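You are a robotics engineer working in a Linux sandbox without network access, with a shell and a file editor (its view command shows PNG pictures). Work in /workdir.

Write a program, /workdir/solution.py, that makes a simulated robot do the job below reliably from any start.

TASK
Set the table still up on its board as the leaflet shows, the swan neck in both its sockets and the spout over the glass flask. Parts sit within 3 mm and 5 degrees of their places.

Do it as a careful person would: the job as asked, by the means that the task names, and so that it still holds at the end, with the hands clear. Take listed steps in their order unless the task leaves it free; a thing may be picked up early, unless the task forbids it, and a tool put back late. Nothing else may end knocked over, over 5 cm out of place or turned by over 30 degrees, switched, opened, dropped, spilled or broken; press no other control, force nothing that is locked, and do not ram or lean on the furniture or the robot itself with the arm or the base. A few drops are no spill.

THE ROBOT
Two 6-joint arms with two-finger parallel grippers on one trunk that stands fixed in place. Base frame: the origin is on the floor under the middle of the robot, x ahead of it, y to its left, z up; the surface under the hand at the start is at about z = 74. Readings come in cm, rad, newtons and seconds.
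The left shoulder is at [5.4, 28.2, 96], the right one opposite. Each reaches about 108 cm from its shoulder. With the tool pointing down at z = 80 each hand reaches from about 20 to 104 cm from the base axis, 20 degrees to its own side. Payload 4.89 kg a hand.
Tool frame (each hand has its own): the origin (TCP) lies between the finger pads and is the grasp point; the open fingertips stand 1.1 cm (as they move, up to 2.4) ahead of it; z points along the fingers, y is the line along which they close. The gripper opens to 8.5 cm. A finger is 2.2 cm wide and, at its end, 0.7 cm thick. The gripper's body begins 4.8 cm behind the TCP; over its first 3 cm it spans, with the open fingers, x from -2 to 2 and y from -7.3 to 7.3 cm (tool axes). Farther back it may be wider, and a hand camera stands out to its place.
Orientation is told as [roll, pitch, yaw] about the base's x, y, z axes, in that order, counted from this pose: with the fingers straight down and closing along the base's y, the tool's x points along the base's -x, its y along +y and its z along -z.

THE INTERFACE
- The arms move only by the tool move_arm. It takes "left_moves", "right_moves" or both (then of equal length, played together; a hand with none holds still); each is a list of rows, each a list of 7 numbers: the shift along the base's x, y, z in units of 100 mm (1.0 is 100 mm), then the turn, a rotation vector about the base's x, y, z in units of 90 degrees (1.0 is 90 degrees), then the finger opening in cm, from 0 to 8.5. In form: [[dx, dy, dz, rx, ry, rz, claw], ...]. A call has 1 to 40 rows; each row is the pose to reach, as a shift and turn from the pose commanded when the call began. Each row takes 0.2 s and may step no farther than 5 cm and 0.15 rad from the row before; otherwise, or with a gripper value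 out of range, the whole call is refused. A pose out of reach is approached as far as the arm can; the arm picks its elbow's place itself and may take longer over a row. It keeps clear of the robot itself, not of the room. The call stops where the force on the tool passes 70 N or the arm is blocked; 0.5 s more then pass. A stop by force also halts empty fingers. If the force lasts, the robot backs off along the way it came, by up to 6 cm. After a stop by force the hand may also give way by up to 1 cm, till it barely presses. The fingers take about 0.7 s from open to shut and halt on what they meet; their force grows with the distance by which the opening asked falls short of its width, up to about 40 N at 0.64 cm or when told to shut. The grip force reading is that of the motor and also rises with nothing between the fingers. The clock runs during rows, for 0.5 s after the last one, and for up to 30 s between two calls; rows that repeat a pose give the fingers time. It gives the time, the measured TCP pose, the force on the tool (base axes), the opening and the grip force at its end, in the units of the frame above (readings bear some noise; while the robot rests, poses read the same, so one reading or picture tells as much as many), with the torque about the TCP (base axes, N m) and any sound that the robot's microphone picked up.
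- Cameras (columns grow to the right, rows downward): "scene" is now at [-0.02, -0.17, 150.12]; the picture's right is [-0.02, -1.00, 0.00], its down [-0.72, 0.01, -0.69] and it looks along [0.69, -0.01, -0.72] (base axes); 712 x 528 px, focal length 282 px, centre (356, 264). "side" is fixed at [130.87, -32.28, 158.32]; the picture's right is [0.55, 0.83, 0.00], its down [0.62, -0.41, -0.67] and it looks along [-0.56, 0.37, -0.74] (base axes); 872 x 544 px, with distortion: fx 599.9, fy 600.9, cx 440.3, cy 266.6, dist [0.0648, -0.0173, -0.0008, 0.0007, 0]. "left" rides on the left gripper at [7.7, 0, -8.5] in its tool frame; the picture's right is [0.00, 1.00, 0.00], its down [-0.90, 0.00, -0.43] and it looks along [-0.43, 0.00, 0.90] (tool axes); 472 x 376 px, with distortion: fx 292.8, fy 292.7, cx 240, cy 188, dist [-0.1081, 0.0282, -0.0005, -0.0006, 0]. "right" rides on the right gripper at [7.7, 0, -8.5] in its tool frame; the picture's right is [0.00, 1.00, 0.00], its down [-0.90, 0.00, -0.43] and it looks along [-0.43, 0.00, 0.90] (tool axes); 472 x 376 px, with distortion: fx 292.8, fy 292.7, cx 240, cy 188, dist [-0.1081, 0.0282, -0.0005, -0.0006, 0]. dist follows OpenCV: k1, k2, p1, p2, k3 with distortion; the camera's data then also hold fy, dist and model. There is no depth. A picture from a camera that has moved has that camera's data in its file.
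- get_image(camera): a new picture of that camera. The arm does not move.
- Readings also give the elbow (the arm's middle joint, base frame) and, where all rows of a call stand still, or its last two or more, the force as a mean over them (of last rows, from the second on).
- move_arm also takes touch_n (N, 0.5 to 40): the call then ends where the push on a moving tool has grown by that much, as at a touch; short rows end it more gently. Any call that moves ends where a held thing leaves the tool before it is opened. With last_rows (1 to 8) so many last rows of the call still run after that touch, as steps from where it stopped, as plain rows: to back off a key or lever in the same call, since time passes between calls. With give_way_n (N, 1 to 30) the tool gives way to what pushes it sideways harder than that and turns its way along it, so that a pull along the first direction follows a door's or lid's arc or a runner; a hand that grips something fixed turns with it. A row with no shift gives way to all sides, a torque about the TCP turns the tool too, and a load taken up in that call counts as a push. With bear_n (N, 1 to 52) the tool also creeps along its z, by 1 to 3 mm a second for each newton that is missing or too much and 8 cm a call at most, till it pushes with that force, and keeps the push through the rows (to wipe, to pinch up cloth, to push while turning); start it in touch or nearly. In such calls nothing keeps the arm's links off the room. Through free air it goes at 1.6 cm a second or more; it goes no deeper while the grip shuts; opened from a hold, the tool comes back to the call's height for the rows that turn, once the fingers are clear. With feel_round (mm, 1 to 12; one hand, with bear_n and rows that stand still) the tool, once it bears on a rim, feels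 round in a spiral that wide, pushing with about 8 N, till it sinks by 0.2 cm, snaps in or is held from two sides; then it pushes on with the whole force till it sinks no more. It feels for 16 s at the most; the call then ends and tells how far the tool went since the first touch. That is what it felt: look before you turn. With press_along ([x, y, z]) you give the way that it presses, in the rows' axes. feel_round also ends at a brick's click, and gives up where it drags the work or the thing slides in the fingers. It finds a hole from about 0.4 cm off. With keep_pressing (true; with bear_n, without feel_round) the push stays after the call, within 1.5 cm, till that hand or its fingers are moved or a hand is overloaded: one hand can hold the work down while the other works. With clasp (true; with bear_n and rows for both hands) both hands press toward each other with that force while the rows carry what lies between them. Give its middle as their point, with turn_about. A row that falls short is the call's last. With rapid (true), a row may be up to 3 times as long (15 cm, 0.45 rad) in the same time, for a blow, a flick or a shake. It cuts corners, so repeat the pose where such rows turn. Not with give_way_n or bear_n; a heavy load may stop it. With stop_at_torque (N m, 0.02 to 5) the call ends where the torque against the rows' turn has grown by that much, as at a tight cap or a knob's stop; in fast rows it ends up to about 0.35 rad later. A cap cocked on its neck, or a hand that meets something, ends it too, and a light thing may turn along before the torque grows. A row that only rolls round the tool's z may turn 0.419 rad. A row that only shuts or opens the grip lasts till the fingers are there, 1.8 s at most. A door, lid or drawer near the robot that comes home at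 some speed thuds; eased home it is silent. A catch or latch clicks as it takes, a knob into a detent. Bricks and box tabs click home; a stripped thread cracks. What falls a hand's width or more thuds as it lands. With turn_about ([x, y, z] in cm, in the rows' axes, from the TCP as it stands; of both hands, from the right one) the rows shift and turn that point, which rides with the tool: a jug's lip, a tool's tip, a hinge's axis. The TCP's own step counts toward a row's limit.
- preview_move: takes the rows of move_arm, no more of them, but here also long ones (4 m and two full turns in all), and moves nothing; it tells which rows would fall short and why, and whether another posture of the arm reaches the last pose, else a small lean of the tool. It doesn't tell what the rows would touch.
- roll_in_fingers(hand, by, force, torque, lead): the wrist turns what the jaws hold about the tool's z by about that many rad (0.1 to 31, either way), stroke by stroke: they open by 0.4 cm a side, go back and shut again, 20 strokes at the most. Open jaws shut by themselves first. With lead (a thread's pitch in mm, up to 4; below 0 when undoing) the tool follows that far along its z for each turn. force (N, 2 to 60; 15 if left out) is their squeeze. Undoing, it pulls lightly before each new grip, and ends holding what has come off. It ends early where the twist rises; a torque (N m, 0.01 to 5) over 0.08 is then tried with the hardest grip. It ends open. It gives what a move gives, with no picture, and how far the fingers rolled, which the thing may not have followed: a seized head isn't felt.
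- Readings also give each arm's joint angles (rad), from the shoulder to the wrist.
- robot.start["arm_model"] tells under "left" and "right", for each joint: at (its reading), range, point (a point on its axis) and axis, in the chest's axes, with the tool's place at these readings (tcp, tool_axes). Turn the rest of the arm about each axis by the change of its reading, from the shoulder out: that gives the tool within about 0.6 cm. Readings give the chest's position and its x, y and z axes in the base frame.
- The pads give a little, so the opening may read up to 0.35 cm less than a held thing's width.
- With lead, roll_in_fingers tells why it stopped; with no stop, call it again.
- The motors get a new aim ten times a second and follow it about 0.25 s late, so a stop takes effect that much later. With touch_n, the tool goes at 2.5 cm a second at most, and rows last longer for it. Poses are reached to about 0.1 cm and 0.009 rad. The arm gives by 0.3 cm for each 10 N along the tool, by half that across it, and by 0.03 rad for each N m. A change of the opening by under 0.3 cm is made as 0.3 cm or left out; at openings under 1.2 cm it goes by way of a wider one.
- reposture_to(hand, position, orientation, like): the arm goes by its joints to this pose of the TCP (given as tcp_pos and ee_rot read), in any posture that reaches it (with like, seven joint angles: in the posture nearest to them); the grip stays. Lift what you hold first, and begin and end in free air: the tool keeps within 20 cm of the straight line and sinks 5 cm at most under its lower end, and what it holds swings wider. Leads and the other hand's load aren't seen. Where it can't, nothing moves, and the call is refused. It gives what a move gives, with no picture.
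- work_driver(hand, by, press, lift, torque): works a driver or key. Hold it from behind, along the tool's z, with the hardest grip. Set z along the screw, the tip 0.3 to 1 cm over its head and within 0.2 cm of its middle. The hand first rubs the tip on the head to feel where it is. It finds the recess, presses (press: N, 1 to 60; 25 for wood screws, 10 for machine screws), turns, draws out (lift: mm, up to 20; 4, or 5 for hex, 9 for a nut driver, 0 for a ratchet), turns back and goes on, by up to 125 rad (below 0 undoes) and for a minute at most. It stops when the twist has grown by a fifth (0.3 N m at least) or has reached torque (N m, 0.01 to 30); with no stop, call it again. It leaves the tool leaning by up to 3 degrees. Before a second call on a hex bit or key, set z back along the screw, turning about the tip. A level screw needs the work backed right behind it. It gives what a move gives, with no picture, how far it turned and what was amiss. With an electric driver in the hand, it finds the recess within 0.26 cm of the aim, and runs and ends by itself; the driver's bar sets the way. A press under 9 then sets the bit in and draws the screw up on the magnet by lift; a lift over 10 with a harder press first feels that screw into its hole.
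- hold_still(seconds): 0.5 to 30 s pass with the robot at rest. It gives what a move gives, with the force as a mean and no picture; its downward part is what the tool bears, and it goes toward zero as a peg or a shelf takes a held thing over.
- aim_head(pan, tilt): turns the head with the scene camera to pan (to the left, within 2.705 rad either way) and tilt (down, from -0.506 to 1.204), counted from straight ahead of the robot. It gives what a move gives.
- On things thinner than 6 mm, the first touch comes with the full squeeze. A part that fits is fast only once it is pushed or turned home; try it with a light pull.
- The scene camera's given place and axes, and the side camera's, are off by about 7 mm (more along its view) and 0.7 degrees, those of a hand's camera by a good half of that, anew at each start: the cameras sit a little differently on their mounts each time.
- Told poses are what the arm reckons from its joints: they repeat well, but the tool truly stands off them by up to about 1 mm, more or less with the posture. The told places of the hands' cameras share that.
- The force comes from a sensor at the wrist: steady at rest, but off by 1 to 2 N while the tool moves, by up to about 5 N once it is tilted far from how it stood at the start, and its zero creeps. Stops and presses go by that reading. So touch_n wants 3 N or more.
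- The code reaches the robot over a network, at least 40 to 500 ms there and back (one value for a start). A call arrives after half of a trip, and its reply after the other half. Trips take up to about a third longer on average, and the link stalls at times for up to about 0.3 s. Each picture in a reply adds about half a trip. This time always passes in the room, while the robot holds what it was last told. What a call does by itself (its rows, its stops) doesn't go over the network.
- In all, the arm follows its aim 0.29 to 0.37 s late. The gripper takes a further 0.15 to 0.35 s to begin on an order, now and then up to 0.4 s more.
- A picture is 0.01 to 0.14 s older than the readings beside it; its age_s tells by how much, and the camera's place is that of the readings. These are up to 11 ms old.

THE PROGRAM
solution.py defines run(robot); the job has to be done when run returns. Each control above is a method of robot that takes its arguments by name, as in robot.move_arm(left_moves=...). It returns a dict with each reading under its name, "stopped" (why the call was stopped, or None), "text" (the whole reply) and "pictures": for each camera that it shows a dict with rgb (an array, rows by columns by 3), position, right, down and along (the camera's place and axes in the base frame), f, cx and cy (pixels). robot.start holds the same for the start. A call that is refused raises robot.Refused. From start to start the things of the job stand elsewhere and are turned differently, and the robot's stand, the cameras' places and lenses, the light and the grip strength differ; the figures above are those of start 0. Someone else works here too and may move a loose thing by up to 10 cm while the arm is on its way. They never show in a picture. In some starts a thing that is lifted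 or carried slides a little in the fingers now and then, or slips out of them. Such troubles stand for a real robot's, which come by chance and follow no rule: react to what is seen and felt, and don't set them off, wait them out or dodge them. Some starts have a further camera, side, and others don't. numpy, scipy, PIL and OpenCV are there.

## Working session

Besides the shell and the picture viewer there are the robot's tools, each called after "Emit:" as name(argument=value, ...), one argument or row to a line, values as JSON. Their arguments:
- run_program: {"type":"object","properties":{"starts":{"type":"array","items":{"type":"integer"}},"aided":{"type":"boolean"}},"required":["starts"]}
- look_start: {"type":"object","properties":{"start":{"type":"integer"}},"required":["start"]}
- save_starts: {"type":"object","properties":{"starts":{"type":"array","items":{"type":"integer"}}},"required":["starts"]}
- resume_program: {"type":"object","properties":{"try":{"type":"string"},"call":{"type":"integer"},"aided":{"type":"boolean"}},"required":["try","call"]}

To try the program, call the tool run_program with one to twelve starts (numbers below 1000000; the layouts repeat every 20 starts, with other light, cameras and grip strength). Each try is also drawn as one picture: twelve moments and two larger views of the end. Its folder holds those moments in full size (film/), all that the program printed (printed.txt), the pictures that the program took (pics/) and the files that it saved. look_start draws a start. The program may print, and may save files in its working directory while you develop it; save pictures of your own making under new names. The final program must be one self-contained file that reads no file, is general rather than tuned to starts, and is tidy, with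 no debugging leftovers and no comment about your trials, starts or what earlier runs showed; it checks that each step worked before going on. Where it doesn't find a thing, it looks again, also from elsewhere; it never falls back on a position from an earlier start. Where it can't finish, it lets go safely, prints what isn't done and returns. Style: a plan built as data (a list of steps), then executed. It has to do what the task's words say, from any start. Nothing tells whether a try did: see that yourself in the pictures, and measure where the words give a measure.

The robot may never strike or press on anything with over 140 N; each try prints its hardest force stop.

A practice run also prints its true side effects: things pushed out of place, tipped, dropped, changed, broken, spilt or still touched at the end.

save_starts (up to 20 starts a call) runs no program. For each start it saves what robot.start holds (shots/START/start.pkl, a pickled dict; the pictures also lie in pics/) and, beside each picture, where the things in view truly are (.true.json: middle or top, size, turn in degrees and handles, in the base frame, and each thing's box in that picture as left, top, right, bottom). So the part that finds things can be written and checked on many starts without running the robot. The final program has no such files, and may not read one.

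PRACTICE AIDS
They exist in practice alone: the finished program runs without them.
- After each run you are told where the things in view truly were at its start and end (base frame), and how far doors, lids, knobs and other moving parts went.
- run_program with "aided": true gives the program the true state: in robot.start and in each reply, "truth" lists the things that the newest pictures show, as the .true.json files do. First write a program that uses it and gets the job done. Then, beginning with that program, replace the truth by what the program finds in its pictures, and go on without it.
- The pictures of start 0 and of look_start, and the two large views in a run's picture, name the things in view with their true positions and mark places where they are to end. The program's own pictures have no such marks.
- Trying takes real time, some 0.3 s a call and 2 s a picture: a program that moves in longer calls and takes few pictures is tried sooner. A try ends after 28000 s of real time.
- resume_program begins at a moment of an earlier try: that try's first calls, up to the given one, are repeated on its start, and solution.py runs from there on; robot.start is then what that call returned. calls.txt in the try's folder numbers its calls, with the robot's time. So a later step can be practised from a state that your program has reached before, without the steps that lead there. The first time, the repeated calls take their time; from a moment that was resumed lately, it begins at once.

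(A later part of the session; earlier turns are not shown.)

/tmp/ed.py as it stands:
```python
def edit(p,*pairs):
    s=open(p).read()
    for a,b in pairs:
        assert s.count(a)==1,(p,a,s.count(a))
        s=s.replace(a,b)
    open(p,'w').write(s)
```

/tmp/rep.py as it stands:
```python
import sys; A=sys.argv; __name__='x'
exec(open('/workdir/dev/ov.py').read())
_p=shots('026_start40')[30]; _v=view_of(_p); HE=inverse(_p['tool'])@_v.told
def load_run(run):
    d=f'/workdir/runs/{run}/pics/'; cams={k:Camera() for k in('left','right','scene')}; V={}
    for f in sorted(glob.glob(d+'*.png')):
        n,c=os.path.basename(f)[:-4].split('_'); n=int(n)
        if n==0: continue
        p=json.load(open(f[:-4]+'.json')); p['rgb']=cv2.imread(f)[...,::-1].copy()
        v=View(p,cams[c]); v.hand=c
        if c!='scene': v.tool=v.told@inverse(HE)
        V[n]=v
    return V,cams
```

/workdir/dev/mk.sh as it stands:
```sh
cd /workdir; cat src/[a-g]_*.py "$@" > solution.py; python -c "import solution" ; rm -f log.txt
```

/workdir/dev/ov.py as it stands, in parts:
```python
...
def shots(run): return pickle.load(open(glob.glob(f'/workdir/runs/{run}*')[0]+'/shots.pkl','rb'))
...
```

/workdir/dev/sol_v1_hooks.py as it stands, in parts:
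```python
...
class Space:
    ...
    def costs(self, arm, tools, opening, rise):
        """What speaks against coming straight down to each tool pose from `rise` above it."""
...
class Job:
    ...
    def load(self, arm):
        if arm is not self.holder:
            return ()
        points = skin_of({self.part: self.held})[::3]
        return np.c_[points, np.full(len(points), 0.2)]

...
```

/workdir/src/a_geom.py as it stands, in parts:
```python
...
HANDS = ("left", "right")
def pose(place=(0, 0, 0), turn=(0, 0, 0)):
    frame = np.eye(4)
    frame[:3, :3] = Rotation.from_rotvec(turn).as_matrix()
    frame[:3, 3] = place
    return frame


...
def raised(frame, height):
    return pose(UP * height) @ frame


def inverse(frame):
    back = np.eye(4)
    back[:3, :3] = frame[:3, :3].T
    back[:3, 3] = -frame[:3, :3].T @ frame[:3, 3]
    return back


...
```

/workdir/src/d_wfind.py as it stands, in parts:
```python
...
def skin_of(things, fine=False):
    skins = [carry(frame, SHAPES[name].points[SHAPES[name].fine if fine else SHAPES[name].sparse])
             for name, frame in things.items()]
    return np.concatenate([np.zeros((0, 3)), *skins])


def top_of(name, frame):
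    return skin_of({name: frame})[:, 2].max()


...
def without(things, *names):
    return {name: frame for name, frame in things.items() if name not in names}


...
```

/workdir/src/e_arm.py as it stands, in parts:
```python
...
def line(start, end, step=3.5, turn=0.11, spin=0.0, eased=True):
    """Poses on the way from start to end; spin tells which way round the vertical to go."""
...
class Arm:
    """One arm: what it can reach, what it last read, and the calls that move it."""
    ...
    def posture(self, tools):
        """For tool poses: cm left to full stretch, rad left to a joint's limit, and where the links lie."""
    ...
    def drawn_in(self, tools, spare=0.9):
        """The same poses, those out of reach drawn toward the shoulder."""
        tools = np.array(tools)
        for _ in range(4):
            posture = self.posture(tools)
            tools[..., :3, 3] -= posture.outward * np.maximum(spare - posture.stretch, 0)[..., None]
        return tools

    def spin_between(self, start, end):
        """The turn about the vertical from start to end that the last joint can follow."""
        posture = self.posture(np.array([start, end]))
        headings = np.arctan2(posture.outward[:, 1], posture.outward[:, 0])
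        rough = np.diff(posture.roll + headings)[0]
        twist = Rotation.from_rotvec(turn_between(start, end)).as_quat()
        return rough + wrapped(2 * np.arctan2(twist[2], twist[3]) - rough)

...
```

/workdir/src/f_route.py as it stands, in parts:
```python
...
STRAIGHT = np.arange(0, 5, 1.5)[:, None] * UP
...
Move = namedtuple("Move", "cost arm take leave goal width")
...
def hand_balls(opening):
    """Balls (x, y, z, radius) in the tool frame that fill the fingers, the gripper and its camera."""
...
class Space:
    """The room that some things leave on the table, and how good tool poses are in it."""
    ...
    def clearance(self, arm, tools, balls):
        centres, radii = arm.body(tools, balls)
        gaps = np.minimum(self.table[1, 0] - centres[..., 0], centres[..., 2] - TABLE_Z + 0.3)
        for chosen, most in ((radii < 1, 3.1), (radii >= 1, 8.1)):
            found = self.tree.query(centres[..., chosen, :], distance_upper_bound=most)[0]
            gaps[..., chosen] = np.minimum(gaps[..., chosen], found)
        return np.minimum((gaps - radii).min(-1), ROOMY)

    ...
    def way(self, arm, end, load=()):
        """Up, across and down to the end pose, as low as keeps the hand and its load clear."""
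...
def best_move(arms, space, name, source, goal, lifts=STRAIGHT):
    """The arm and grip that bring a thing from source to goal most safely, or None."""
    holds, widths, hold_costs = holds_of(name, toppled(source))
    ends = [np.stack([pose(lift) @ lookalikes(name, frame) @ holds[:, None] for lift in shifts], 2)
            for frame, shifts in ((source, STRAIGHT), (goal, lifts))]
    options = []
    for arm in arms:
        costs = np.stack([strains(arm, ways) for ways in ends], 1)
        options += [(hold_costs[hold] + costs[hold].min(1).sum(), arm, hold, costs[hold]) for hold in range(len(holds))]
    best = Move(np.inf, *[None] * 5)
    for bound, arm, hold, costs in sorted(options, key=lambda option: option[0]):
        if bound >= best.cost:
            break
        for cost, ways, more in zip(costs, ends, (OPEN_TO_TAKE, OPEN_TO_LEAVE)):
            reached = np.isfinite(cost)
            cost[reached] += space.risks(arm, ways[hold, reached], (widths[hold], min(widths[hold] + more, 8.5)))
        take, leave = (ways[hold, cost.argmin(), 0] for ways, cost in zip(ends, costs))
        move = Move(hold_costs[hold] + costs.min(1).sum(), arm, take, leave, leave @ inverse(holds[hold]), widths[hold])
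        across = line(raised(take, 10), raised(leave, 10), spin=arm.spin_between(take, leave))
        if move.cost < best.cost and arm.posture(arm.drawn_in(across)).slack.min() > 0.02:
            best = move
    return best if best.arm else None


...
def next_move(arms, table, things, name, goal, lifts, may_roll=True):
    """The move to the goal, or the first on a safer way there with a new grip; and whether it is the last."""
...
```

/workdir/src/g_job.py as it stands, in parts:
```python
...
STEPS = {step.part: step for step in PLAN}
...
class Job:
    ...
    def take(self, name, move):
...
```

Emit:
run_program(
  starts=[22,24,25,26,29,31,33,34],
  aided=true,
)

```text
start 22: the program ran to its end; ended at 954 s after 407 calls; force stops 0; side effects: none; picture: runs/027_start22/film.png
truly, at the start (base frame, cm): still board middle [83.7, -4.0, 79.1], turned -169.0 degrees; spirit burner middle [54.0, 1.0, 75.7], turned -69.0 degrees; iron trivet middle [72.1, 18.7, 76.2], turned 120.0 degrees; copper boiler middle [49.8, 34.6, 77.5], turned -43.0 degrees; brass sieve middle [59.3, 22.2, 75.7], turned -25.0 degrees; copper column middle [69.9, 32.7, 76.5], turned -3.0 degrees; onion dome middle [56.0, 11.7, 76.9], turned -84.0 degrees; copper cooler middle [52.5, -11.9, 78.5], turned 119.0 degrees; swan neck pipe middle [77.6, -28.7, 80.2], turned -97.0 degrees; glass flask middle [53.8, -24.4, 76.5], turned -133.0 degrees; pipe rest middle [77.6, -28.7, 77.7], turned -97.0 degrees
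truly, at the end (base frame, cm): still board middle [83.7, -4.0, 79.1], turned -169.0 degrees; spirit burner middle [91.6, -2.4, 77.5], turned -73.0 degrees; iron trivet middle [91.5, -2.5, 78.0], turned 71.0 degrees; copper boiler middle [91.6, -2.5, 83.2], turned -61.0 degrees; brass sieve middle [91.7, -2.5, 86.8], turned -39.0 degrees; copper column middle [91.6, -2.4, 88.2], turned -37.0 degrees; onion dome middle [60.1, -2.0, 76.6], turned 49.0 degrees; copper cooler middle [52.5, -11.9, 78.5], turned 119.0 degrees; swan neck pipe middle [77.6, -28.7, 80.2], turned -97.0 degrees; glass flask middle [53.8, -24.4, 76.5], turned -133.0 degrees
Setback: it slipped out of the fingers.
Setback: it slipped out of the fingers.
Setback: there is no clear way.
Setback: there is no clear way.
Setback: there is no clear way.
Setback: there is no clear way.
Setback: there is no clear way.
Setback: there is no clear way.
Not in place: dome, flask, cooler, neck.
highs | slid tri, search tri, slid tri, search tri=done, search sie, search dom, search dom, search dom, search dom, search dom, search dom
final bur 0.09, tri 0.06, boi 0.05, sie 0.15, col 0.09, dom 36.19 t126, fla 26.52, coo 27.93 y-72, nec 29.72 y72

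start 24: the program ran to its end; ended at 771 s after 343 calls; force stops 0; side effects: none; picture: runs/027_start24/film.png
truly, at the start (base frame, cm): still board middle [81.1, -3.3, 79.1], turned -167.0 degrees; spirit burner middle [58.9, 5.4, 75.7], turned -84.0 degrees; iron trivet middle [79.5, 26.2, 76.2], turned 1.0 degrees; copper boiler middle [60.5, 34.5, 77.5], turned -73.0 degrees; brass sieve middle [49.0, 18.1, 75.7], turned -178.0 degrees; copper column middle [74.9, 46.8, 76.5], turned -162.0 degrees; onion dome middle [58.2, 16.1, 76.9], turned 126.0 degrees; copper cooler middle [56.1, -21.2, 78.5], turned -144.0 degrees; swan neck pipe middle [81.4, -25.6, 80.2], turned -90.0 degrees; glass flask middle [59.5, -41.1, 76.5], turned 52.0 degrees; pipe rest middle [81.4, -25.6, 77.7], turned -90.0 degrees
truly, at the end (base frame, cm): still board middle [81.1, -3.3, 79.1], turned -167.0 degrees; spirit burner middle [89.0, -1.5, 77.5], turned -86.0 degrees; iron trivet middle [88.9, -1.5, 78.0], turned -47.0 degrees; copper boiler middle [88.9, -1.5, 83.2], turned -90.0 degrees; brass sieve middle [88.9, -1.5, 86.8], turned 167.0 degrees; copper column middle [88.9, -1.5, 88.2], turned 150.0 degrees; onion dome middle [88.9, -1.5, 92.6], turned 109.0 degrees; copper cooler middle [74.6, -4.8, 86.3], turned -167.0 degrees; swan neck pipe middle [82.7, -2.9, 94.4], turned -167.0 degrees; glass flask middle [70.3, -5.8, 78.3], turned 82.0 degrees
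Setback: the trivet is not where it was.
DROP 4/29 h12 -> tilt 0 [81.4, -25.6, 80.2] call 243
Setback: dropped.
DROP 7/29 h17 -> tilt 0 [81.5, -25.6, 80.2] call 272
Setback: dropped.
The still is set up.
highs | search tri, search nec, search nec, slid nec, search nec=done
final bur 0.11, tri 0.01, boi 0.01, sie 0.01, col 0.01, dom 0.01, fla 0.09, coo 0.05, nec 0.15

start 25: the program ran to its end; ended at 896 s after 428 calls; force stops 0; side effects: none; picture: runs/027_start25/film.png
truly, at the start (base frame, cm): still board middle [92.0, -12.3, 79.1], turned -171.0 degrees; spirit burner middle [65.7, 24.7, 75.7], turned -177.0 degrees; iron trivet middle [77.2, 10.2, 76.2], turned -150.0 degrees; copper boiler middle [56.6, 12.6, 77.5], turned -64.0 degrees; brass sieve middle [65.4, -8.0, 75.7], turned 87.0 degrees; copper column middle [76.0, 31.4, 76.5], turned 98.0 degrees; onion dome middle [53.1, -1.5, 76.9], turned 165.0 degrees; copper cooler middle [55.2, -20.9, 78.5], turned -112.0 degrees; swan neck pipe middle [75.2, -41.4, 80.2], turned -119.0 degrees; glass flask middle [63.4, -42.9, 76.5], turned 163.0 degrees; pipe rest middle [75.2, -41.4, 77.7], turned -119.0 degrees; leaflet middle [101.1, 23.8, 87.3], turned -92.0 degrees
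truly, at the end (base frame, cm): still board middle [92.0, -12.3, 79.1], turned -171.0 degrees; spirit burner middle [99.9, -11.1, 77.5], turned -153.0 degrees; iron trivet middle [100.0, -11.0, 78.0], turned -171.0 degrees; copper boiler middle [100.0, -10.9, 83.2], turned -87.0 degrees; brass sieve middle [100.0, -10.9, 86.8], turned 96.0 degrees; copper column middle [100.0, -11.0, 88.2], turned 80.0 degrees; onion dome middle [99.9, -11.0, 92.6], turned 159.0 degrees; copper cooler middle [85.4, -13.4, 86.3], turned -171.0 degrees; swan neck pipe middle [93.5, -12.0, 94.4], turned -171.0 degrees; glass flask middle [81.2, -14.1, 78.3], turned -173.0 degrees
Setback: the trivet is not where it was.
Setback: it slipped out of the fingers.
Setback: it slipped out of the fingers.
DROP 15/28 h20 -> tilt 97 [70.3, -32.4, 74.8] call 293
Setback: dropped.
DROP 4/28 h12 -> tilt 0 [75.3, -41.6, 80.2] call 360
Setback: dropped.
The still is set up.
highs | search tri, search boi, search col, search nec, slid nec, search nec, search nec, search nec=done
final bur 0.05, tri 0.11, boi 0.18, sie 0.18, col 0.11, dom 0.05, fla 0.10, coo 0.06, nec 0.07

start 26: the program ran to its end; ended at 708 s after 309 calls; force stops 0; side effects: none; picture: runs/027_start26/film.png
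truly, at the start (base frame, cm): still board middle [78.9, 8.7, 79.1], turned -89.0 degrees; spirit burner middle [77.3, 47.3, 75.7], turned 153.0 degrees; iron trivet middle [78.5, 37.0, 76.2], turned 3.0 degrees; copper boiler middle [56.0, 48.7, 77.5], turned -59.0 degrees; brass sieve middle [50.1, 8.7, 75.7], turned -75.0 degrees; copper column middle [68.7, 47.7, 76.5], turned 22.0 degrees; onion dome middle [60.6, 14.2, 76.9], turned -151.0 degrees; copper cooler middle [66.3, -11.3, 78.5], turned -84.0 degrees; swan neck pipe middle [77.6, -19.5, 80.2], turned -112.0 degrees; glass flask middle [56.2, -15.8, 76.5], turned -66.0 degrees; pipe rest middle [77.6, -19.5, 77.7], turned -112.0 degrees; leaflet middle [99.5, 38.8, 87.3], turned -94.0 degrees
truly, at the end (base frame, cm): still board middle [78.9, 8.7, 79.1], turned -89.0 degrees; spirit burner middle [78.8, 16.7, 77.5], turned 124.0 degrees; iron trivet middle [78.7, 16.7, 78.0], turned 31.0 degrees; copper boiler middle [78.8, 16.7, 83.2], turned -100.0 degrees; brass sieve middle [78.8, 16.7, 86.8], turned -54.0 degrees; copper column middle [78.8, 16.7, 88.2], turned -7.0 degrees; onion dome middle [78.8, 16.7, 92.6], turned -151.0 degrees; copper cooler middle [79.0, 1.9, 86.3], turned -89.0 degrees; swan neck pipe middle [78.8, 10.1, 94.4], turned -89.0 degrees; glass flask middle [79.1, -2.3, 78.3], turned 14.0 degrees
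DROP 15/26 h20 -> tilt 97 [70.5, -13.1, 74.8] call 239
Setback: dropped.
The still is set up.
highs | slid tri, search tri=done, search nec, slid nec, search nec=done
final bur 0.04, tri 0.06, boi 0.04, sie 0.04, col 0.04, dom 0.04, fla 0.01, coo 0.08, nec 0.12

start 29: the program ran to its end; ended at 908 s after 352 calls; force stops 0; side effects: none; picture: runs/027_start29/film.png
truly, at the start (base frame, cm): still board middle [69.3, -13.8, 79.1], turned -10.0 degrees; spirit burner middle [48.3, 14.3, 75.7], turned 93.0 degrees; iron trivet middle [69.6, 15.7, 76.2], turned 90.0 degrees; copper boiler middle [56.8, 31.6, 77.5], turned -6.0 degrees; brass sieve middle [45.3, -17.3, 75.7], turned -24.0 degrees; copper column middle [55.6, 6.7, 76.5], turned 1.0 degrees; onion dome middle [62.6, -41.1, 76.9], turned -127.0 degrees; copper cooler middle [48.2, -43.1, 78.5], turned 116.0 degrees; swan neck pipe middle [78.5, -35.6, 80.2], turned -81.0 degrees; glass flask middle [63.2, -30.3, 76.5], turned 100.0 degrees; pipe rest middle [78.5, -35.6, 77.7], turned -81.0 degrees
truly, at the end (base frame, cm): still board middle [69.3, -13.8, 79.1], turned -10.0 degrees; spirit burner middle [61.5, -12.4, 77.5], turned 68.0 degrees; iron trivet middle [61.4, -12.4, 78.0], turned 110.0 degrees; copper boiler middle [61.5, -12.4, 83.2], turned -46.0 degrees; brass sieve middle [61.5, -12.4, 86.8], turned -20.0 degrees; copper column middle [61.5, -12.4, 88.2], turned -39.0 degrees; onion dome middle [61.5, -12.5, 92.6], turned -90.0 degrees; copper cooler middle [76.0, -15.0, 86.3], turned -10.0 degrees; swan neck pipe middle [67.9, -13.6, 94.4], turned -10.0 degrees; glass flask middle [80.2, -15.8, 78.3], turned 89.0 degrees; brood frame middle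 [52.0, 87.3, 79.3], turned -90.0 degrees
Setback: the cooler is not where it was.
DROP 6/28 h15 -> tilt 0 [78.5, -35.6, 80.2] call 255
Setback: dropped.
DROP 9/28 h19 -> tilt 0 [78.6, -35.5, 80.2] call 284
Setback: dropped.
The still is set up.
highs | search coo, slid coo, search coo=done, search nec, search nec, search nec=done
final bur 0.08, tri 0.02, boi 0.08, sie 0.08, col 0.08, dom 0.12, fla 0.11, coo 0.09, nec 0.10

start 31: the program ran to its end; ended at 864 s after 350 calls; force stops 0; side effects: none; picture: runs/027_start31/film.png
truly, at the start (base frame, cm): still board middle [65.0, 2.0, 79.1], turned -83.0 degrees; spirit burner middle [58.8, 39.4, 75.7], turned -164.0 degrees; iron trivet middle [68.0, 27.4, 76.2], turned 72.0 degrees; copper boiler middle [51.4, 26.9, 77.5], turned -175.0 degrees; brass sieve middle [46.3, 14.1, 75.7], turned 96.0 degrees; copper column middle [69.8, 43.0, 76.5], turned 122.0 degrees; onion dome middle [49.5, 1.9, 76.9], turned -61.0 degrees; copper cooler middle [50.6, -12.1, 78.5], turned 89.0 degrees; swan neck pipe middle [59.4, -28.5, 80.2], turned -100.0 degrees; glass flask middle [41.1, -11.9, 76.5], turned 83.0 degrees; pipe rest middle [59.4, -28.5, 77.7], turned -100.0 degrees; leaflet middle [90.1, 22.9, 87.3], turned -79.0 degrees
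truly, at the end (base frame, cm): still board middle [65.0, 2.0, 79.1], turned -83.0 degrees; spirit burner middle [63.9, 10.0, 77.5], turned 158.0 degrees; iron trivet middle [64.0, 10.0, 78.0], turned 37.0 degrees; copper boiler middle [64.0, 10.0, 83.2], turned 177.0 degrees; brass sieve middle [63.9, 10.0, 86.8], turned 88.0 degrees; copper column middle [64.0, 10.0, 88.2], turned 79.0 degrees; onion dome middle [64.0, 9.9, 92.6], turned -54.0 degrees; copper cooler middle [65.9, -4.7, 86.3], turned -82.0 degrees; swan neck pipe middle [64.8, 3.4, 94.4], turned -83.0 degrees; glass flask middle [66.4, -8.8, 78.3], turned 46.0 degrees
DROP 11/27 h20 -> tilt 0 [59.5, -28.5, 80.2] call 253
Setback: dropped.
DROP 3/27 h10 -> tilt 0 [59.4, -28.4, 80.2] call 282
Setback: dropped.
The still is set up.
highs | slid col, search col=done, slid coo, search coo=done, search nec, search nec, slid nec, search nec=done
final bur 0.14, tri 0.06, boi 0.06, sie 0.14, col 0.06, dom 0.05, fla 0.13, coo 0.06, nec 0.09

start 33: the program ran to its end; ended at 1209 s after 472 calls; force stops 0; side effects: none; picture: runs/027_start33/film.png
truly, at the start (base frame, cm): still board middle [82.8, -1.2, 79.1], turned -100.0 degrees; spirit burner middle [66.4, 10.9, 75.7], turned -82.0 degrees; iron trivet middle [79.4, 22.7, 76.2], turned -115.0 degrees; copper boiler middle [69.0, 41.1, 77.5], turned -80.0 degrees; brass sieve middle [65.1, -4.8, 75.7], turned 136.0 degrees; copper column middle [88.7, 38.9, 76.5], turned 89.0 degrees; onion dome middle [61.9, -15.1, 76.9], turned 8.0 degrees; copper cooler middle [102.4, -16.0, 78.5], turned -48.0 degrees; swan neck pipe middle [90.6, -30.8, 80.2], turned -103.0 degrees; glass flask middle [62.9, -28.0, 76.5],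 turned -132.0 degrees; pipe rest middle [90.6, -30.8, 77.7], turned -103.0 degrees
truly, at the end (base frame, cm): still board middle [82.8, -1.2, 79.1], turned -100.0 degrees; spirit burner middle [84.2, 6.6, 77.5], turned -77.0 degrees; iron trivet middle [84.2, 6.6, 78.0], turned -99.0 degrees; copper boiler middle [84.2, 6.7, 83.2], turned -115.0 degrees; brass sieve middle [84.2, 6.7, 86.8], turned 156.0 degrees; copper column middle [84.1, 6.7, 88.2], turned 63.0 degrees; onion dome middle [84.1, 6.7, 92.6], turned 13.0 degrees; copper cooler middle [81.7, -7.9, 86.3], turned -99.0 degrees; swan neck pipe middle [83.1, 0.3, 94.4], turned -100.0 degrees; glass flask middle [81.0, -12.0, 78.3], turned -53.0 degrees
Setback: it slipped out of the fingers.
Setback: it slipped out of the fingers.
Setback: the sieve is not where it was.
Setback: it slipped out of the fingers.
DROP 5/27 h13 -> tilt 0 [90.6, -30.8, 80.2] call 375
Setback: dropped.
DROP 6/27 h15 -> tilt 0 [90.6, -30.8, 80.2] call 404
Setback: dropped.
The still is set up.
highs | search boi, search boi, search sie, slid col, slid col, search col=done, slid fla, search fla=done, search coo, search coo, search nec, search nec, search nec=done
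final bur 0.08, tri 0.08, boi 0.02, sie 0.02, col 0.09, dom 0.09, fla 0.11, coo 0.09, nec 0.05

start 34: the program ran to its end; ended at 813 s after 337 calls; force stops 0; side effects: none; picture: runs/027_start34/film.png
truly, at the start (base frame, cm): still board middle [66.7, -1.1, 79.1], turned -97.0 degrees; spirit burner middle [50.7, 31.4, 75.7], turned 82.0 degrees; iron trivet middle [64.7, 27.7, 76.2], turned 172.0 degrees; copper boiler middle [57.7, 44.4, 77.5], turned 55.0 degrees; brass sieve middle [53.9, 0.1, 75.7], turned -73.0 degrees; copper column middle [76.4, 41.1, 76.5], turned -107.0 degrees; onion dome middle [50.6, -16.7, 76.9], turned 26.0 degrees; copper cooler middle [52.4, -43.6, 78.5], turned 140.0 degrees; swan neck pipe middle [77.5, -32.2, 80.2], turned -111.0 degrees; glass flask middle [63.7, -24.8, 76.5], turned -127.0 degrees; pipe rest middle [77.5, -32.2, 77.7], turned -111.0 degrees
truly, at the end (base frame, cm): still board middle [66.7, -1.1, 79.1], turned -97.0 degrees; spirit burner middle [67.6, 6.9, 77.5], turned 67.0 degrees; iron trivet middle [67.7, 6.8, 78.0], turned 143.0 degrees; copper boiler middle [67.6, 6.9, 83.2], turned 18.0 degrees; brass sieve middle [67.6, 6.9, 86.8], turned -65.0 degrees; copper column middle [67.6, 6.8, 88.2], turned -129.0 degrees; onion dome middle [67.6, 6.8, 92.6], turned 50.0 degrees; copper cooler middle [65.9, -7.8, 86.3], turned -96.0 degrees; swan neck pipe middle [66.9, 0.4, 94.4], turned -97.0 degrees; glass flask middle [65.5, -12.0, 78.3], turned -43.0 degrees
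Setback: the burner is not where it was.
DROP 5/28 h13 -> tilt 0 [77.5, -32.0, 80.2] call 240
Setback: dropped.
DROP 4/28 h12 -> tilt 0 [77.5, -32.1, 80.2] call 269
Setback: dropped.
The still is set up.
highs | search bur, search nec, search nec, search nec=done
final bur 0.10, tri 0.05, boi 0.10, sie 0.10, col 0.09, dom 0.09, fla 0.14, coo 0.03, nec 0.02
```

```bash
cd /workdir && sed -n '/== dome/,$p' runs/027_start22/log.txt | grep -vE "look_round" | cut -c1-250 | head -50; cat > /tmp/t25.py <<'EOF'
exec(open('/tmp/rep.py').read())
S=shots('027_start22'); p=S[-4]; print([ (i,q['tag']) for i,q in enumerate(S)][-12:])
class R: start=pickle.load(open('shots/2/start.pkl','rb'))
arms=[Arm(R,h) for h in HANDS]; T=p['things']; tab=p['table']
goal=T['board']@pose(STEPS['dome'].seat)
m,last=next_move(arms,tab,T,'dome',goal,STRAIGHT)
print(m.cost,m.arm.hand,m.width,last,np.round(m.take,2),np.round(T['dome'],2))
sp=Space(T,tab); ab=raised(m.take,top_of('dome',T['dome'])+4.9-m.take[2,3])
for h in range(0,12,2): print(h,sp.clearance(m.arm,raised(ab,h),hand_balls(8.5)),m.arm.posture(raised(ab,h))[:3])
m.arm.aim=p['tool']; print(np.round(p['tool'],2),p['cam']); print(sp.way(m.arm,ab) is None)
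EOF
python /tmp/t25.py
```

```text
== dome
218   move l 10 approach/travel/park t 487.8 [91.36, -2.2, 108.0] F [-0.9, 1.0, -0.7] M [-0.15, -0.14, -0.01] w 6.88 0.0  
219   move l 22 approach/travel/park t 493.0 [37.97, 61.92, 111.95] F [0.0, 0.6, 0.0] M [-0.05, -0.01, 0.01] w 8.5 0.1  
220   move r 31 approach/travel t 500.1 [55.71, 11.73, 95.22] F [-1.2, -0.3, 3.6] M [-0.1, 0.05, -0.04] w 8.5 0.2  
221   look 71 approach TRUE [56.0, 11.7, 76.9] y-84 t0 z74.0
   refind 0 dome err [0.0, 0.11, 0.0]  [0.76, 0.69, 0.92, 0.97, 184.0]
222   move r 11 approach/travel t 503.5 [55.73, 11.67, 84.68] F [-0.5, -0.7, 4.1] M [-0.06, 0.17, 0.05] w 8.5 0.1  
223   look 72 approach TRUE [56.0, 11.7, 76.9] y-84 t0 z74.0
   refind 0 dome err [0.0, 0.11, 0.01]  [0.76, 0.71, 0.82, 0.94, 260.0]
   move right cost 1.7 tilt 27 w 2.2 True
224   move r 1 take t 505.6 [55.73, 11.66, 84.67] F [-0.7, -0.5, 4.1] M [-0.08, 0.15, 0.03] w 4.39 0.0  
225   move r 11 take t 508.7 [55.72, 11.65, 80.87] F [-1.0, -0.1, 3.9] M [-0.14, 0.1, -0.03] w 4.39 0.1  
226   look 73 take TRUE [56.0, 11.7, 76.9] y-84 t0 z74.0
   refind 0 dome err [-0.0, 0.11, 0.02]  [0.68, 0.72, 0.76, 0.93, 285.0]
227   move r 1 take t 511.5 [55.72, 11.65, 80.89] F [-0.6, 0.0, 4.0] M [-0.17, 0.15, -0.05] w 2.16 39.4  
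228   hold r 0 take t 512.6 [55.72, 11.65, 80.89] F [-0.6, -0.3, 4.0] M [-0.12, 0.15, -0.02] w 2.16 39.9  
229   look 74 take TRUE [55.9, 11.8, 76.9] y-84 t0 z74.0
230   move r 7 take t 515.2 [55.69, 11.64, 82.92] F [-0.5, 0.4, 2.3] M [-0.15, 0.13, -0.07] w 2.16 39.5  TRUE [55.9, 11.8, 78.9] y-84 t0 z76.0 inhand [1.6, 0.0, 3.7]
231   move r 29 seat/hover/travel t 517.6 [55.71, 11.65, 93.54] F [-0.4, 0.3, 3.2] M [-0.14, 0.14, -0.04] w 0.0 32.5 stopped in row 8 (right hand): the held thing left the tool; the commanded pose is now the measured one TRUE [59.1, -0.6, 76.7] y88 t
   TROUBLE it slipped out of the fingers
232   move r 1 unload/let_go t 519.0 [55.7, 11.66, 93.55] F [0.0, 0.0, 3.6] M [-0.11, 0.22, -0.01] w 3.28 0.1  
233   hold r 0 unload/let_go t 520.2 [55.71, 11.66, 93.55] F [-0.2, 0.0, 3.5] M [-0.11, 0.19, -0.02] w 3.28 0.1  
234   move r 7 unload/let_go t 522.4 [55.69, 11.65, 97.44] F [-0.2, 0.1, 3.8] M [-0.16, 0.22, -0.03] w 3.28 0.1  
   NOTE search dome err [-1.11, -1.89, 6.48]  lean 126 False
== dome
247   move r 8 approach/travel/park t 556.7 [50.89, 15.13, 108.01] F [-1.2, 0.5, 0.5] M [-0.09, -0.16, -0.01] w 8.53 0.0  
248   move r 21 approach/travel/park t 561.8 [37.95, -61.98, 111.99] F [-0.5, 0.4, 1.0] M [-0.04, -0.05, -0.01] w 8.53 0.1  
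249   move l 38 approach/travel t 570.2 [60.51, -1.92, 85.18] F [2.8, 0.5, -0.2] M [-0.02, 0.2, -0.17] w 8.5 0.0  
250   look 78 approach TRUE [60.3, -2.0, 76.6] y54 t126 z71.8
   refind 0 dome err [-1.15, -1.9, 6.48]  [0.42, 0.43, 0.87, 0.86, 206.0]
   move left cost 12.9 tilt 50 w 6.85 False
251   move l 1 take t 571.6 [60.51, -1.92, 85.19] F [2.7, 0.5, -0.2] M [-0.01, 0.19, -0.16] w 8.5 0.0  
252   move l 19 take t 576.3 [60.51, -1.89, 77.36] F [3.0, 0.3, 0.0] M [0.02, 0.19, -0.18] w 8.5 0.0  
253   look 79 take TRUE [60.3, -2.0, 76.6] y54 t126 z71.8
   refind 0 dome err [-1.17, -1.87, 6.51]  [0.42, 0.32, 0.85, 0.7, 289.0]
254   move l 1 take t 579.0 [60.52, -1.88, 77.33] F [2.8, 0.7, -0.5] M [-0.05, 0.23, -0.13] w 7.09 40.1  
255   hold l 0 take t 580.2 [60.52, -1.88, 77.33] F [2.7, 0.5, -0.3] M [-0.01, 0.19, -0.15] w 7.09 39.9  
256   look 80 take TRUE [60.2, -2.0, 76.6] y54 t126 z71.8
257   move l 7 take t 582.8 [60.48, -1.89, 79.35] F [2.8, 0.4, -1.7] M [-0.01, 0.24, -0.17] w 7.09 39.3  TRUE [60.2, -2.0, 78.6] y54 t126 z73.9 inhand [0.4, 0.0, 0.7]
   TROUBLE there is no clear way
258   move l 3 unload/put_down/travel t 584.3 [60.49, -1.89, 79.81] F [2.7, 0.3, -1.6] M [-0.02, 0.21, -0.19] w 7.09 39.5  TRUE [60.2, -2.0, 79.1] y54 t126 z74.3 inhand [0.4, 0.0, 0.7]
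259   move l 28 unload/put_down/lower/past_helper t 589.8 [60.53, -1.85, 77.34] F [2.5, -0.1, 0.2] M [0.03, 0.16, -0.19] w 7.09 39.8 stopped in row 24 (left hand): touch's line, as far along as the tool got TRUE [60.3, -2.0, 76.6] y54 t126 z71.8 inha
260   hold l 0 unload/put_down/lower t 590.9 [60.54, -1.85, 77.34] F [2.5, 0.4, 0.1] M [0.02, 0.13, -0.14] w 7.09 39.3  TRUE [60.3, -2.0, 76.6] y54 t126 z71.8 inhand [0.4, 0.1, 0.7]
   lower high 0.01 xy [0.02, 0.03] turn [0.0, -0.0, -0.0]
261   move l 1 unload/put_down/let_go t 592.4 [60.54, -1.85, 77.34] F [2.6, 0.1, -0.2] M [0.01, 0.16, -0.18] w 8.24 0.1  
262   hold l 0 unload/put_down/let_go t 593.5 [60.54, -1.85, 77.34] F [2.7, 0.1, 0.1] M [0.03, 0.13, -0.19] w 8.24 0.1  
263   move l 8 unload/put_down/let_go t 596.0 [62.37, -0.3, 79.06] F [2.4, 0.2, -0.4] M [0.01, 0.18, -0.19] w 8.28 0.1  
264   move l 9 unload/put_down/let_go t 598.6 [62.35, -0.34, 85.28] F [2.9, 0.5, -0.7] M [-0.06, 0.23, -0.19] w 8.28 0.0  
   NOTE search dome err [-1.09, -1.83, 6.48]  lean 126 False
== dome
[(99, 'search/look_round'), (100, 'search/look_round'), (101, 'search/look_round'), (102, 'approach'), (103, 'take'), (104, 'take'), (105, 'search/look_round'), (106, 'search/look_round'), (107, 'search/look_round'), (108, 'approach'), (109, 'take'), (110, 'take')]
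11.581199597664032 left 6.85 False [[ 0.27  0.72 -0.65 60.38]
 [ 0.59 -0.65 -0.48 -1.87]
 [-0.77 -0.25 -0.59 77.41]
 [ 0.    0.    0.    1.  ]] [[-0.12 -0.9   0.42 58.97]
 [-0.6   0.41  0.69 -3.78]
 [-0.79 -0.17 -0.59 78.36]
 [ 0.    0.    0.    1.  ]]
0 2.5 (np.float64(12.709206873364977), np.float64(0.16994604852994344), np.float64(-2.1876473239624943))
2 2.5 (np.float64(12.389198231557955), np.float64(0.16994604852994344), np.float64(-2.1876473239624943))
4 2.5 (np.float64(12.013226912511001), np.float64(0.16994604852994344), np.float64(-2.1876473239624943))
6 2.5 (np.float64(11.582193285366742), np.float64(0.16994604852994344), np.float64(-2.1876473239624943))
8 2.5 (np.float64(11.097105994204938), np.float64(0.16994604852994344), np.float64(-2.1876473239624943))
10 2.5 (np.float64(10.559070948375762), np.float64(0.16994604852994344), np.float64(-2.1876473239624943))
[[ 0.51  0.86 -0.   62.04]
 [ 0.86 -0.51  0.    1.38]
 [-0.   -0.   -1.   97.97]
 [ 0.    0.    0.    1.  ]] left
False
```

```bash
cd /workdir && cat >> /tmp/t25.py <<'EOF'
print('-----')
for i in (78,84):
    p=S[i]; print(p['tag']); T=p['things']
    m,last=next_move(arms,tab,T,'dome',goal,STRAIGHT); arm=m.arm
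    held=inverse(m.take)@T['dome']; tool=raised(m.goal@inverse(held),2.5); arm.aim=raised(m.take,2); arm.reading=dict(arm.reading); arm.reading[arm.hand+'_grip_width']=7.09
    sp=Space(without(T,'dome'),tab); pts=skin_of({'dome':held})[::3]; balls=np.c_[pts,np.full(len(pts),.2)]
    print(m.cost,arm.hand,np.round(tool,2),sp.way(arm,tool,balls) is None)
    for h in range(-2,12,2): print(h,sp.clearance(arm,raised(tool,h),hand_balls(7.1)),np.round(arm.posture(raised(tool,h))[:3],2))
    for h in (2,5,10,20):
        L=arm.drawn_in(line(raised(arm.aim,h),raised(tool,h),3,spin=arm.spin_between(arm.aim,tool))); print(h,np.round(arm.posture(L).slack,2))
EOF
python /tmp/t25.py | sed -n '/-----/,$p'
```

```text
-----
approach
12.867269607335402 left [[ 2.500e-01  2.600e-01  9.300e-01  4.987e+01]
 [ 7.000e-02 -9.700e-01  2.500e-01  1.983e+01]
 [ 9.700e-01  0.000e+00 -2.600e-01  7.897e+01]
 [ 0.000e+00  0.000e+00  0.000e+00  1.000e+00]] True
-2 -5.302253615011861 [45.13  0.11 -2.88]
0 -3.3022536150118613 [46.3   0.11 -2.88]
2 -1.3022536150118613 [47.39  0.11 -2.88]
4 0.6977463849881387 [48.41  0.11 -2.88]
6 2.5 [49.33  0.11 -2.88]
8 2.5 [50.15  0.11 -2.88]
10 2.5 [50.86  0.11 -2.88]
2 [0.17 0.2  0.26 0.32 0.37 0.43 0.5  0.56 0.62 0.69 0.75 0.79 0.72 0.66
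 0.6  0.54 0.48 0.43 0.37 0.32 0.27 0.23 0.19 0.15 0.12 0.1  0.08 0.06
 0.06 0.06 0.07 0.08 0.1  0.11]
5 [0.17 0.2  0.26 0.32 0.37 0.43 0.5  0.56 0.62 0.69 0.75 0.79 0.72 0.66
 0.6  0.54 0.48 0.43 0.37 0.32 0.27 0.23 0.19 0.15 0.12 0.1  0.08 0.06
 0.06 0.06 0.07 0.08 0.1  0.11]
10 [0.17 0.2  0.26 0.32 0.37 0.43 0.5  0.56 0.62 0.69 0.75 0.79 0.72 0.66
 0.6  0.54 0.48 0.43 0.37 0.32 0.27 0.23 0.19 0.15 0.12 0.1  0.08 0.06
 0.06 0.06 0.07 0.08 0.1  0.11]
20 [0.17 0.2  0.26 0.32 0.37 0.43 0.5  0.56 0.62 0.69 0.75 0.79 0.72 0.66
 0.6  0.54 0.48 0.43 0.37 0.32 0.27 0.23 0.19 0.15 0.12 0.1  0.08 0.06
 0.06 0.06 0.07 0.08 0.1  0.11]
approach
12.821665029945953 left [[ 2.500e-01  2.600e-01  9.300e-01  4.987e+01]
 [ 7.000e-02 -9.700e-01  2.500e-01  1.983e+01]
 [ 9.700e-01 -0.000e+00 -2.600e-01  7.897e+01]
 [ 0.000e+00  0.000e+00  0.000e+00  1.000e+00]] True
-2 -5.302253615011847 [45.13  0.11 -2.88]
0 -3.302253615011847 [46.3   0.11 -2.88]
2 -1.302253615011847 [47.39  0.11 -2.88]
4 0.6977463849881529 [48.41  0.11 -2.88]
6 2.5 [49.33  0.11 -2.88]
8 2.5 [50.15  0.11 -2.88]
10 2.5 [50.86  0.11 -2.88]
2 [0.16 0.2  0.25 0.31 0.37 0.43 0.49 0.55 0.62 0.68 0.75 0.79 0.73 0.66
 0.6  0.54 0.48 0.43 0.37 0.32 0.27 0.23 0.19 0.15 0.12 0.1  0.08 0.06
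 0.06 0.06 0.07 0.08 0.1  0.11]
5 [0.16 0.2  0.25 0.31 0.37 0.43 0.49 0.55 0.62 0.68 0.75 0.79 0.73 0.66
 0.6  0.54 0.48 0.43 0.37 0.32 0.27 0.23 0.19 0.15 0.12 0.1  0.08 0.06
 0.06 0.06 0.07 0.08 0.1  0.11]
10 [0.16 0.2  0.25 0.31 0.37 0.43 0.49 0.55 0.62 0.68 0.75 0.79 0.73 0.66
 0.6  0.54 0.48 0.43 0.37 0.32 0.27 0.23 0.19 0.15 0.12 0.1  0.08 0.06
 0.06 0.06 0.07 0.08 0.1  0.11]
20 [0.16 0.2  0.25 0.31 0.37 0.43 0.49 0.55 0.62 0.68 0.75 0.79 0.73 0.66
 0.6  0.54 0.48 0.43 0.37 0.32 0.27 0.23 0.19 0.15 0.12 0.1  0.08 0.06
 0.06 0.06 0.07 0.08 0.1  0.11]
```

```bash
cd /workdir && cat > /tmp/e5.py <<'EOF'
exec(open('/tmp/ed.py').read())
edit('src/f_route.py',
('''        move = Move(hold_costs[hold] + costs.min(1).sum(), arm, take, leave, leave @ inverse(holds[hold]), widths[hold])
''','''        cost = hold_costs[hold] + costs.min(1).sum()
        move = Move(cost, arm, take, leave, leave @ inverse(take) @ source, widths[hold])
'''))
EOF
python /tmp/e5.py; python /tmp/t25.py | sed -n '/-----/,$p' | head -14; cat dev/topple.py dev/drop.py; cat /tmp/t8.py
```

```text
-----
approach
12.867269607335402 left [[-2.500e-01  2.600e-01 -9.300e-01  5.113e+01]
 [ 7.000e-02  9.700e-01  2.500e-01  1.983e+01]
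 [ 9.700e-01  0.000e+00 -2.600e-01  7.897e+01]
 [ 0.000e+00  0.000e+00  0.000e+00  1.000e+00]] False
-2 1.7780375606825145 [ 1.209e+01  7.500e-01 -1.000e-02]
0 2.5 [ 1.215e+01  7.500e-01 -1.000e-02]
2 2.5 [ 1.215e+01  7.500e-01 -1.000e-02]
4 2.5 [ 1.21e+01  7.50e-01 -1.00e-02]
6 2.5 [ 1.198e+01  7.500e-01 -1.000e-02]
8 2.5 [ 1.182e+01  7.500e-01 -1.000e-02]
10 2.5 [ 1.159e+01  7.500e-01 -1.000e-02]
2 [0.16 0.17 0.19 0.22 0.25 0.28 0.32 0.36 0.4  0.44 0.48 0.53 0.57 0.62

import random as _rnd
_DROPS=None; _fo=Arm.follow
_SETS=[['burner','sieve','neck'],['flask','dome'],['cooler','boiler','neck'],['column','flask','neck']]
def _follow(self,way,claw=None,**o):
    global _DROPS
    j=_J[0]
    if _DROPS is None: _DROPS=list(_SETS[_PICK(j)])
    if j.load and j.load.arm is self and j.load.name in _DROPS and _stack().endswith('hover/travel') and len(way)>8:
        name=j.load.name; _DROPS.remove(name); sp=free_spots(j.table,j.things,name)[0]; opts=[]
        for yaw in np.radians(range(0,360,45)):
            for sg in (1,-1):
                f=spun(yaw)@pose(turn=(.6*sg,0,0) if name=='neck' else (0,0,0))
                t=(f@inverse(j.load.held)) if name=='neck' else tool_pose((0,0,0),yaw,-.85*sg)
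                P=skin_of({name:t@j.load.held}); t=pose(sp[:3,3]-[*P.mean(0)[:2],P[:,2].min()-1.5])@t
                opts.append((float(strains(self,t[None])+Space(j.things,j.table).risks(self,t[None,None],[round(min(8.5,self.opening+3),1)])[0])+_rnd.random(),t))
        c,t=min(opts,key=lambda q:q[0]); j.travel(self,t); g=self.gripped; self.gripped=None; _fo(self,[self.aim]*3,self.opening+3); self.reading=self.robot.hold_still(seconds=2)
        self.rise_to(95); self.gripped=g; self.reading=self.robot.hold_still(seconds=2)
        self.robot.get_image(camera='scene'); t=_T[_FULL[name]]
        print('DROP',name,'-> tilt',t['tilt'],'call',self.robot.n)
        self.reading['stopped']='left the tool'
        raise Trouble('dropped')
    return _fo(self,way,claw,**o)
Arm.follow=_follow
def _PICK(j): return int(abs(j.robot.start['left_tcp_pos'][0])*100)%len(_SETS)

import random as _rnd
_DROPS=['sieve','column','dome','flask','cooler','neck']; _fo=Arm.follow; _RANGE=(.05,.5)
def _follow(self,way,claw=None,**o):
    j=_J[0]
    if j.load and j.load.arm is self and j.load.name in _DROPS and _stack().endswith('hover/travel') and len(way)>8:
        name=j.load.name; _DROPS.remove(name); k=min(int(len(way)*_rnd.uniform(*_RANGE)),len(way)-1,34); w=way[:k+5]+[way[-1]]*max(0,k+5-len(way))
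        rows=[[*((t[:3,3]-self.aim[:3,3])/10).tolist(),*(turn_between(self.aim,t)/(np.pi/2)).tolist(),0. if i<k else float(min(self.opening+2.5,8.5))] for i,t in enumerate(w)]
        self.reading=self.robot.move_arm(**{self.hand+'_moves':rows}); self.aim=w[-1]; self.claw=rows[-1][-1]; self.reading=self.robot.hold_still(seconds=2)
        self.robot.get_image(camera='scene'); t=_T[_FULL[name]]
        print('DROP',name,'%d/%d h%.0f'%(k,len(way),(way[min(k+1,len(way)-1)]@j.load.held)[2,3]-74),'-> tilt',t['tilt'],'z',t['foot_top_z'][0],'board',_r(carry(inverse(j.things['board']),t['centre'])[:2],0),'call',self.robot.n)
        self.reading['stopped']='left the tool'
        raise Trouble('dropped')
    return _fo(self,way,claw,**o)
Arm.follow=_follow
exec(open('dev/det.py').read().split("if __name__")[0])
class R: pass
rng=np.random.default_rng(1)
for k in sys.argv[1:]:
  for st in stances_of(k)[1:3]:
    out=[]; t=time.time()
    for s in (21,24,26,29,31,33):
        T=layout(s); r=R(); r.start=pickle.load(open(f'shots/{s%20}/start.pkl','rb')); arms=[Arm(r,h) for h in HANDS]
        cams,V=views_of(s); O=Chart(V[:1]).table(); J=R(); J.things=T
        src=T[k][:3,3].copy(); src[2]=74
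        for q in PLAN:
            if q.part==k: break
            T[q.part]=T['board']@pose(q.seat)
        if k=='neck': src=np.array([O[0,0]+18,-12,74])
        T[k]=pose(src,UP*rng.uniform(0,7))@st
        m,fin=next_move(arms,O,T,k,T['board']@pose(q.seat),Job.lifts(J,q))
        out.append('none' if m is None else '%s%s %.0f>%.0f c%.0f'%('' if fin else '>',m.arm.hand[0],*[np.degrees(np.arctan2(-f[2,0],-f[2,2])) for f in (m.take,m.leave)],m.cost))
    print(k,round(np.degrees(lean_of(st))),'%.0fs'%(time.time()-t),' | '.join(out),flush=True)
```

```bash
cd /workdir && sed -i "s/^_SETS=.*/_SETS=[['burner','dome','cooler'],['flask','dome','column'],['cooler','boiler','dome'],['column','dome','sieve']]/" dev/topple.py && sh dev/mk.sh dev/hooks.py dev/topple.py
```

```text
(no output)
```

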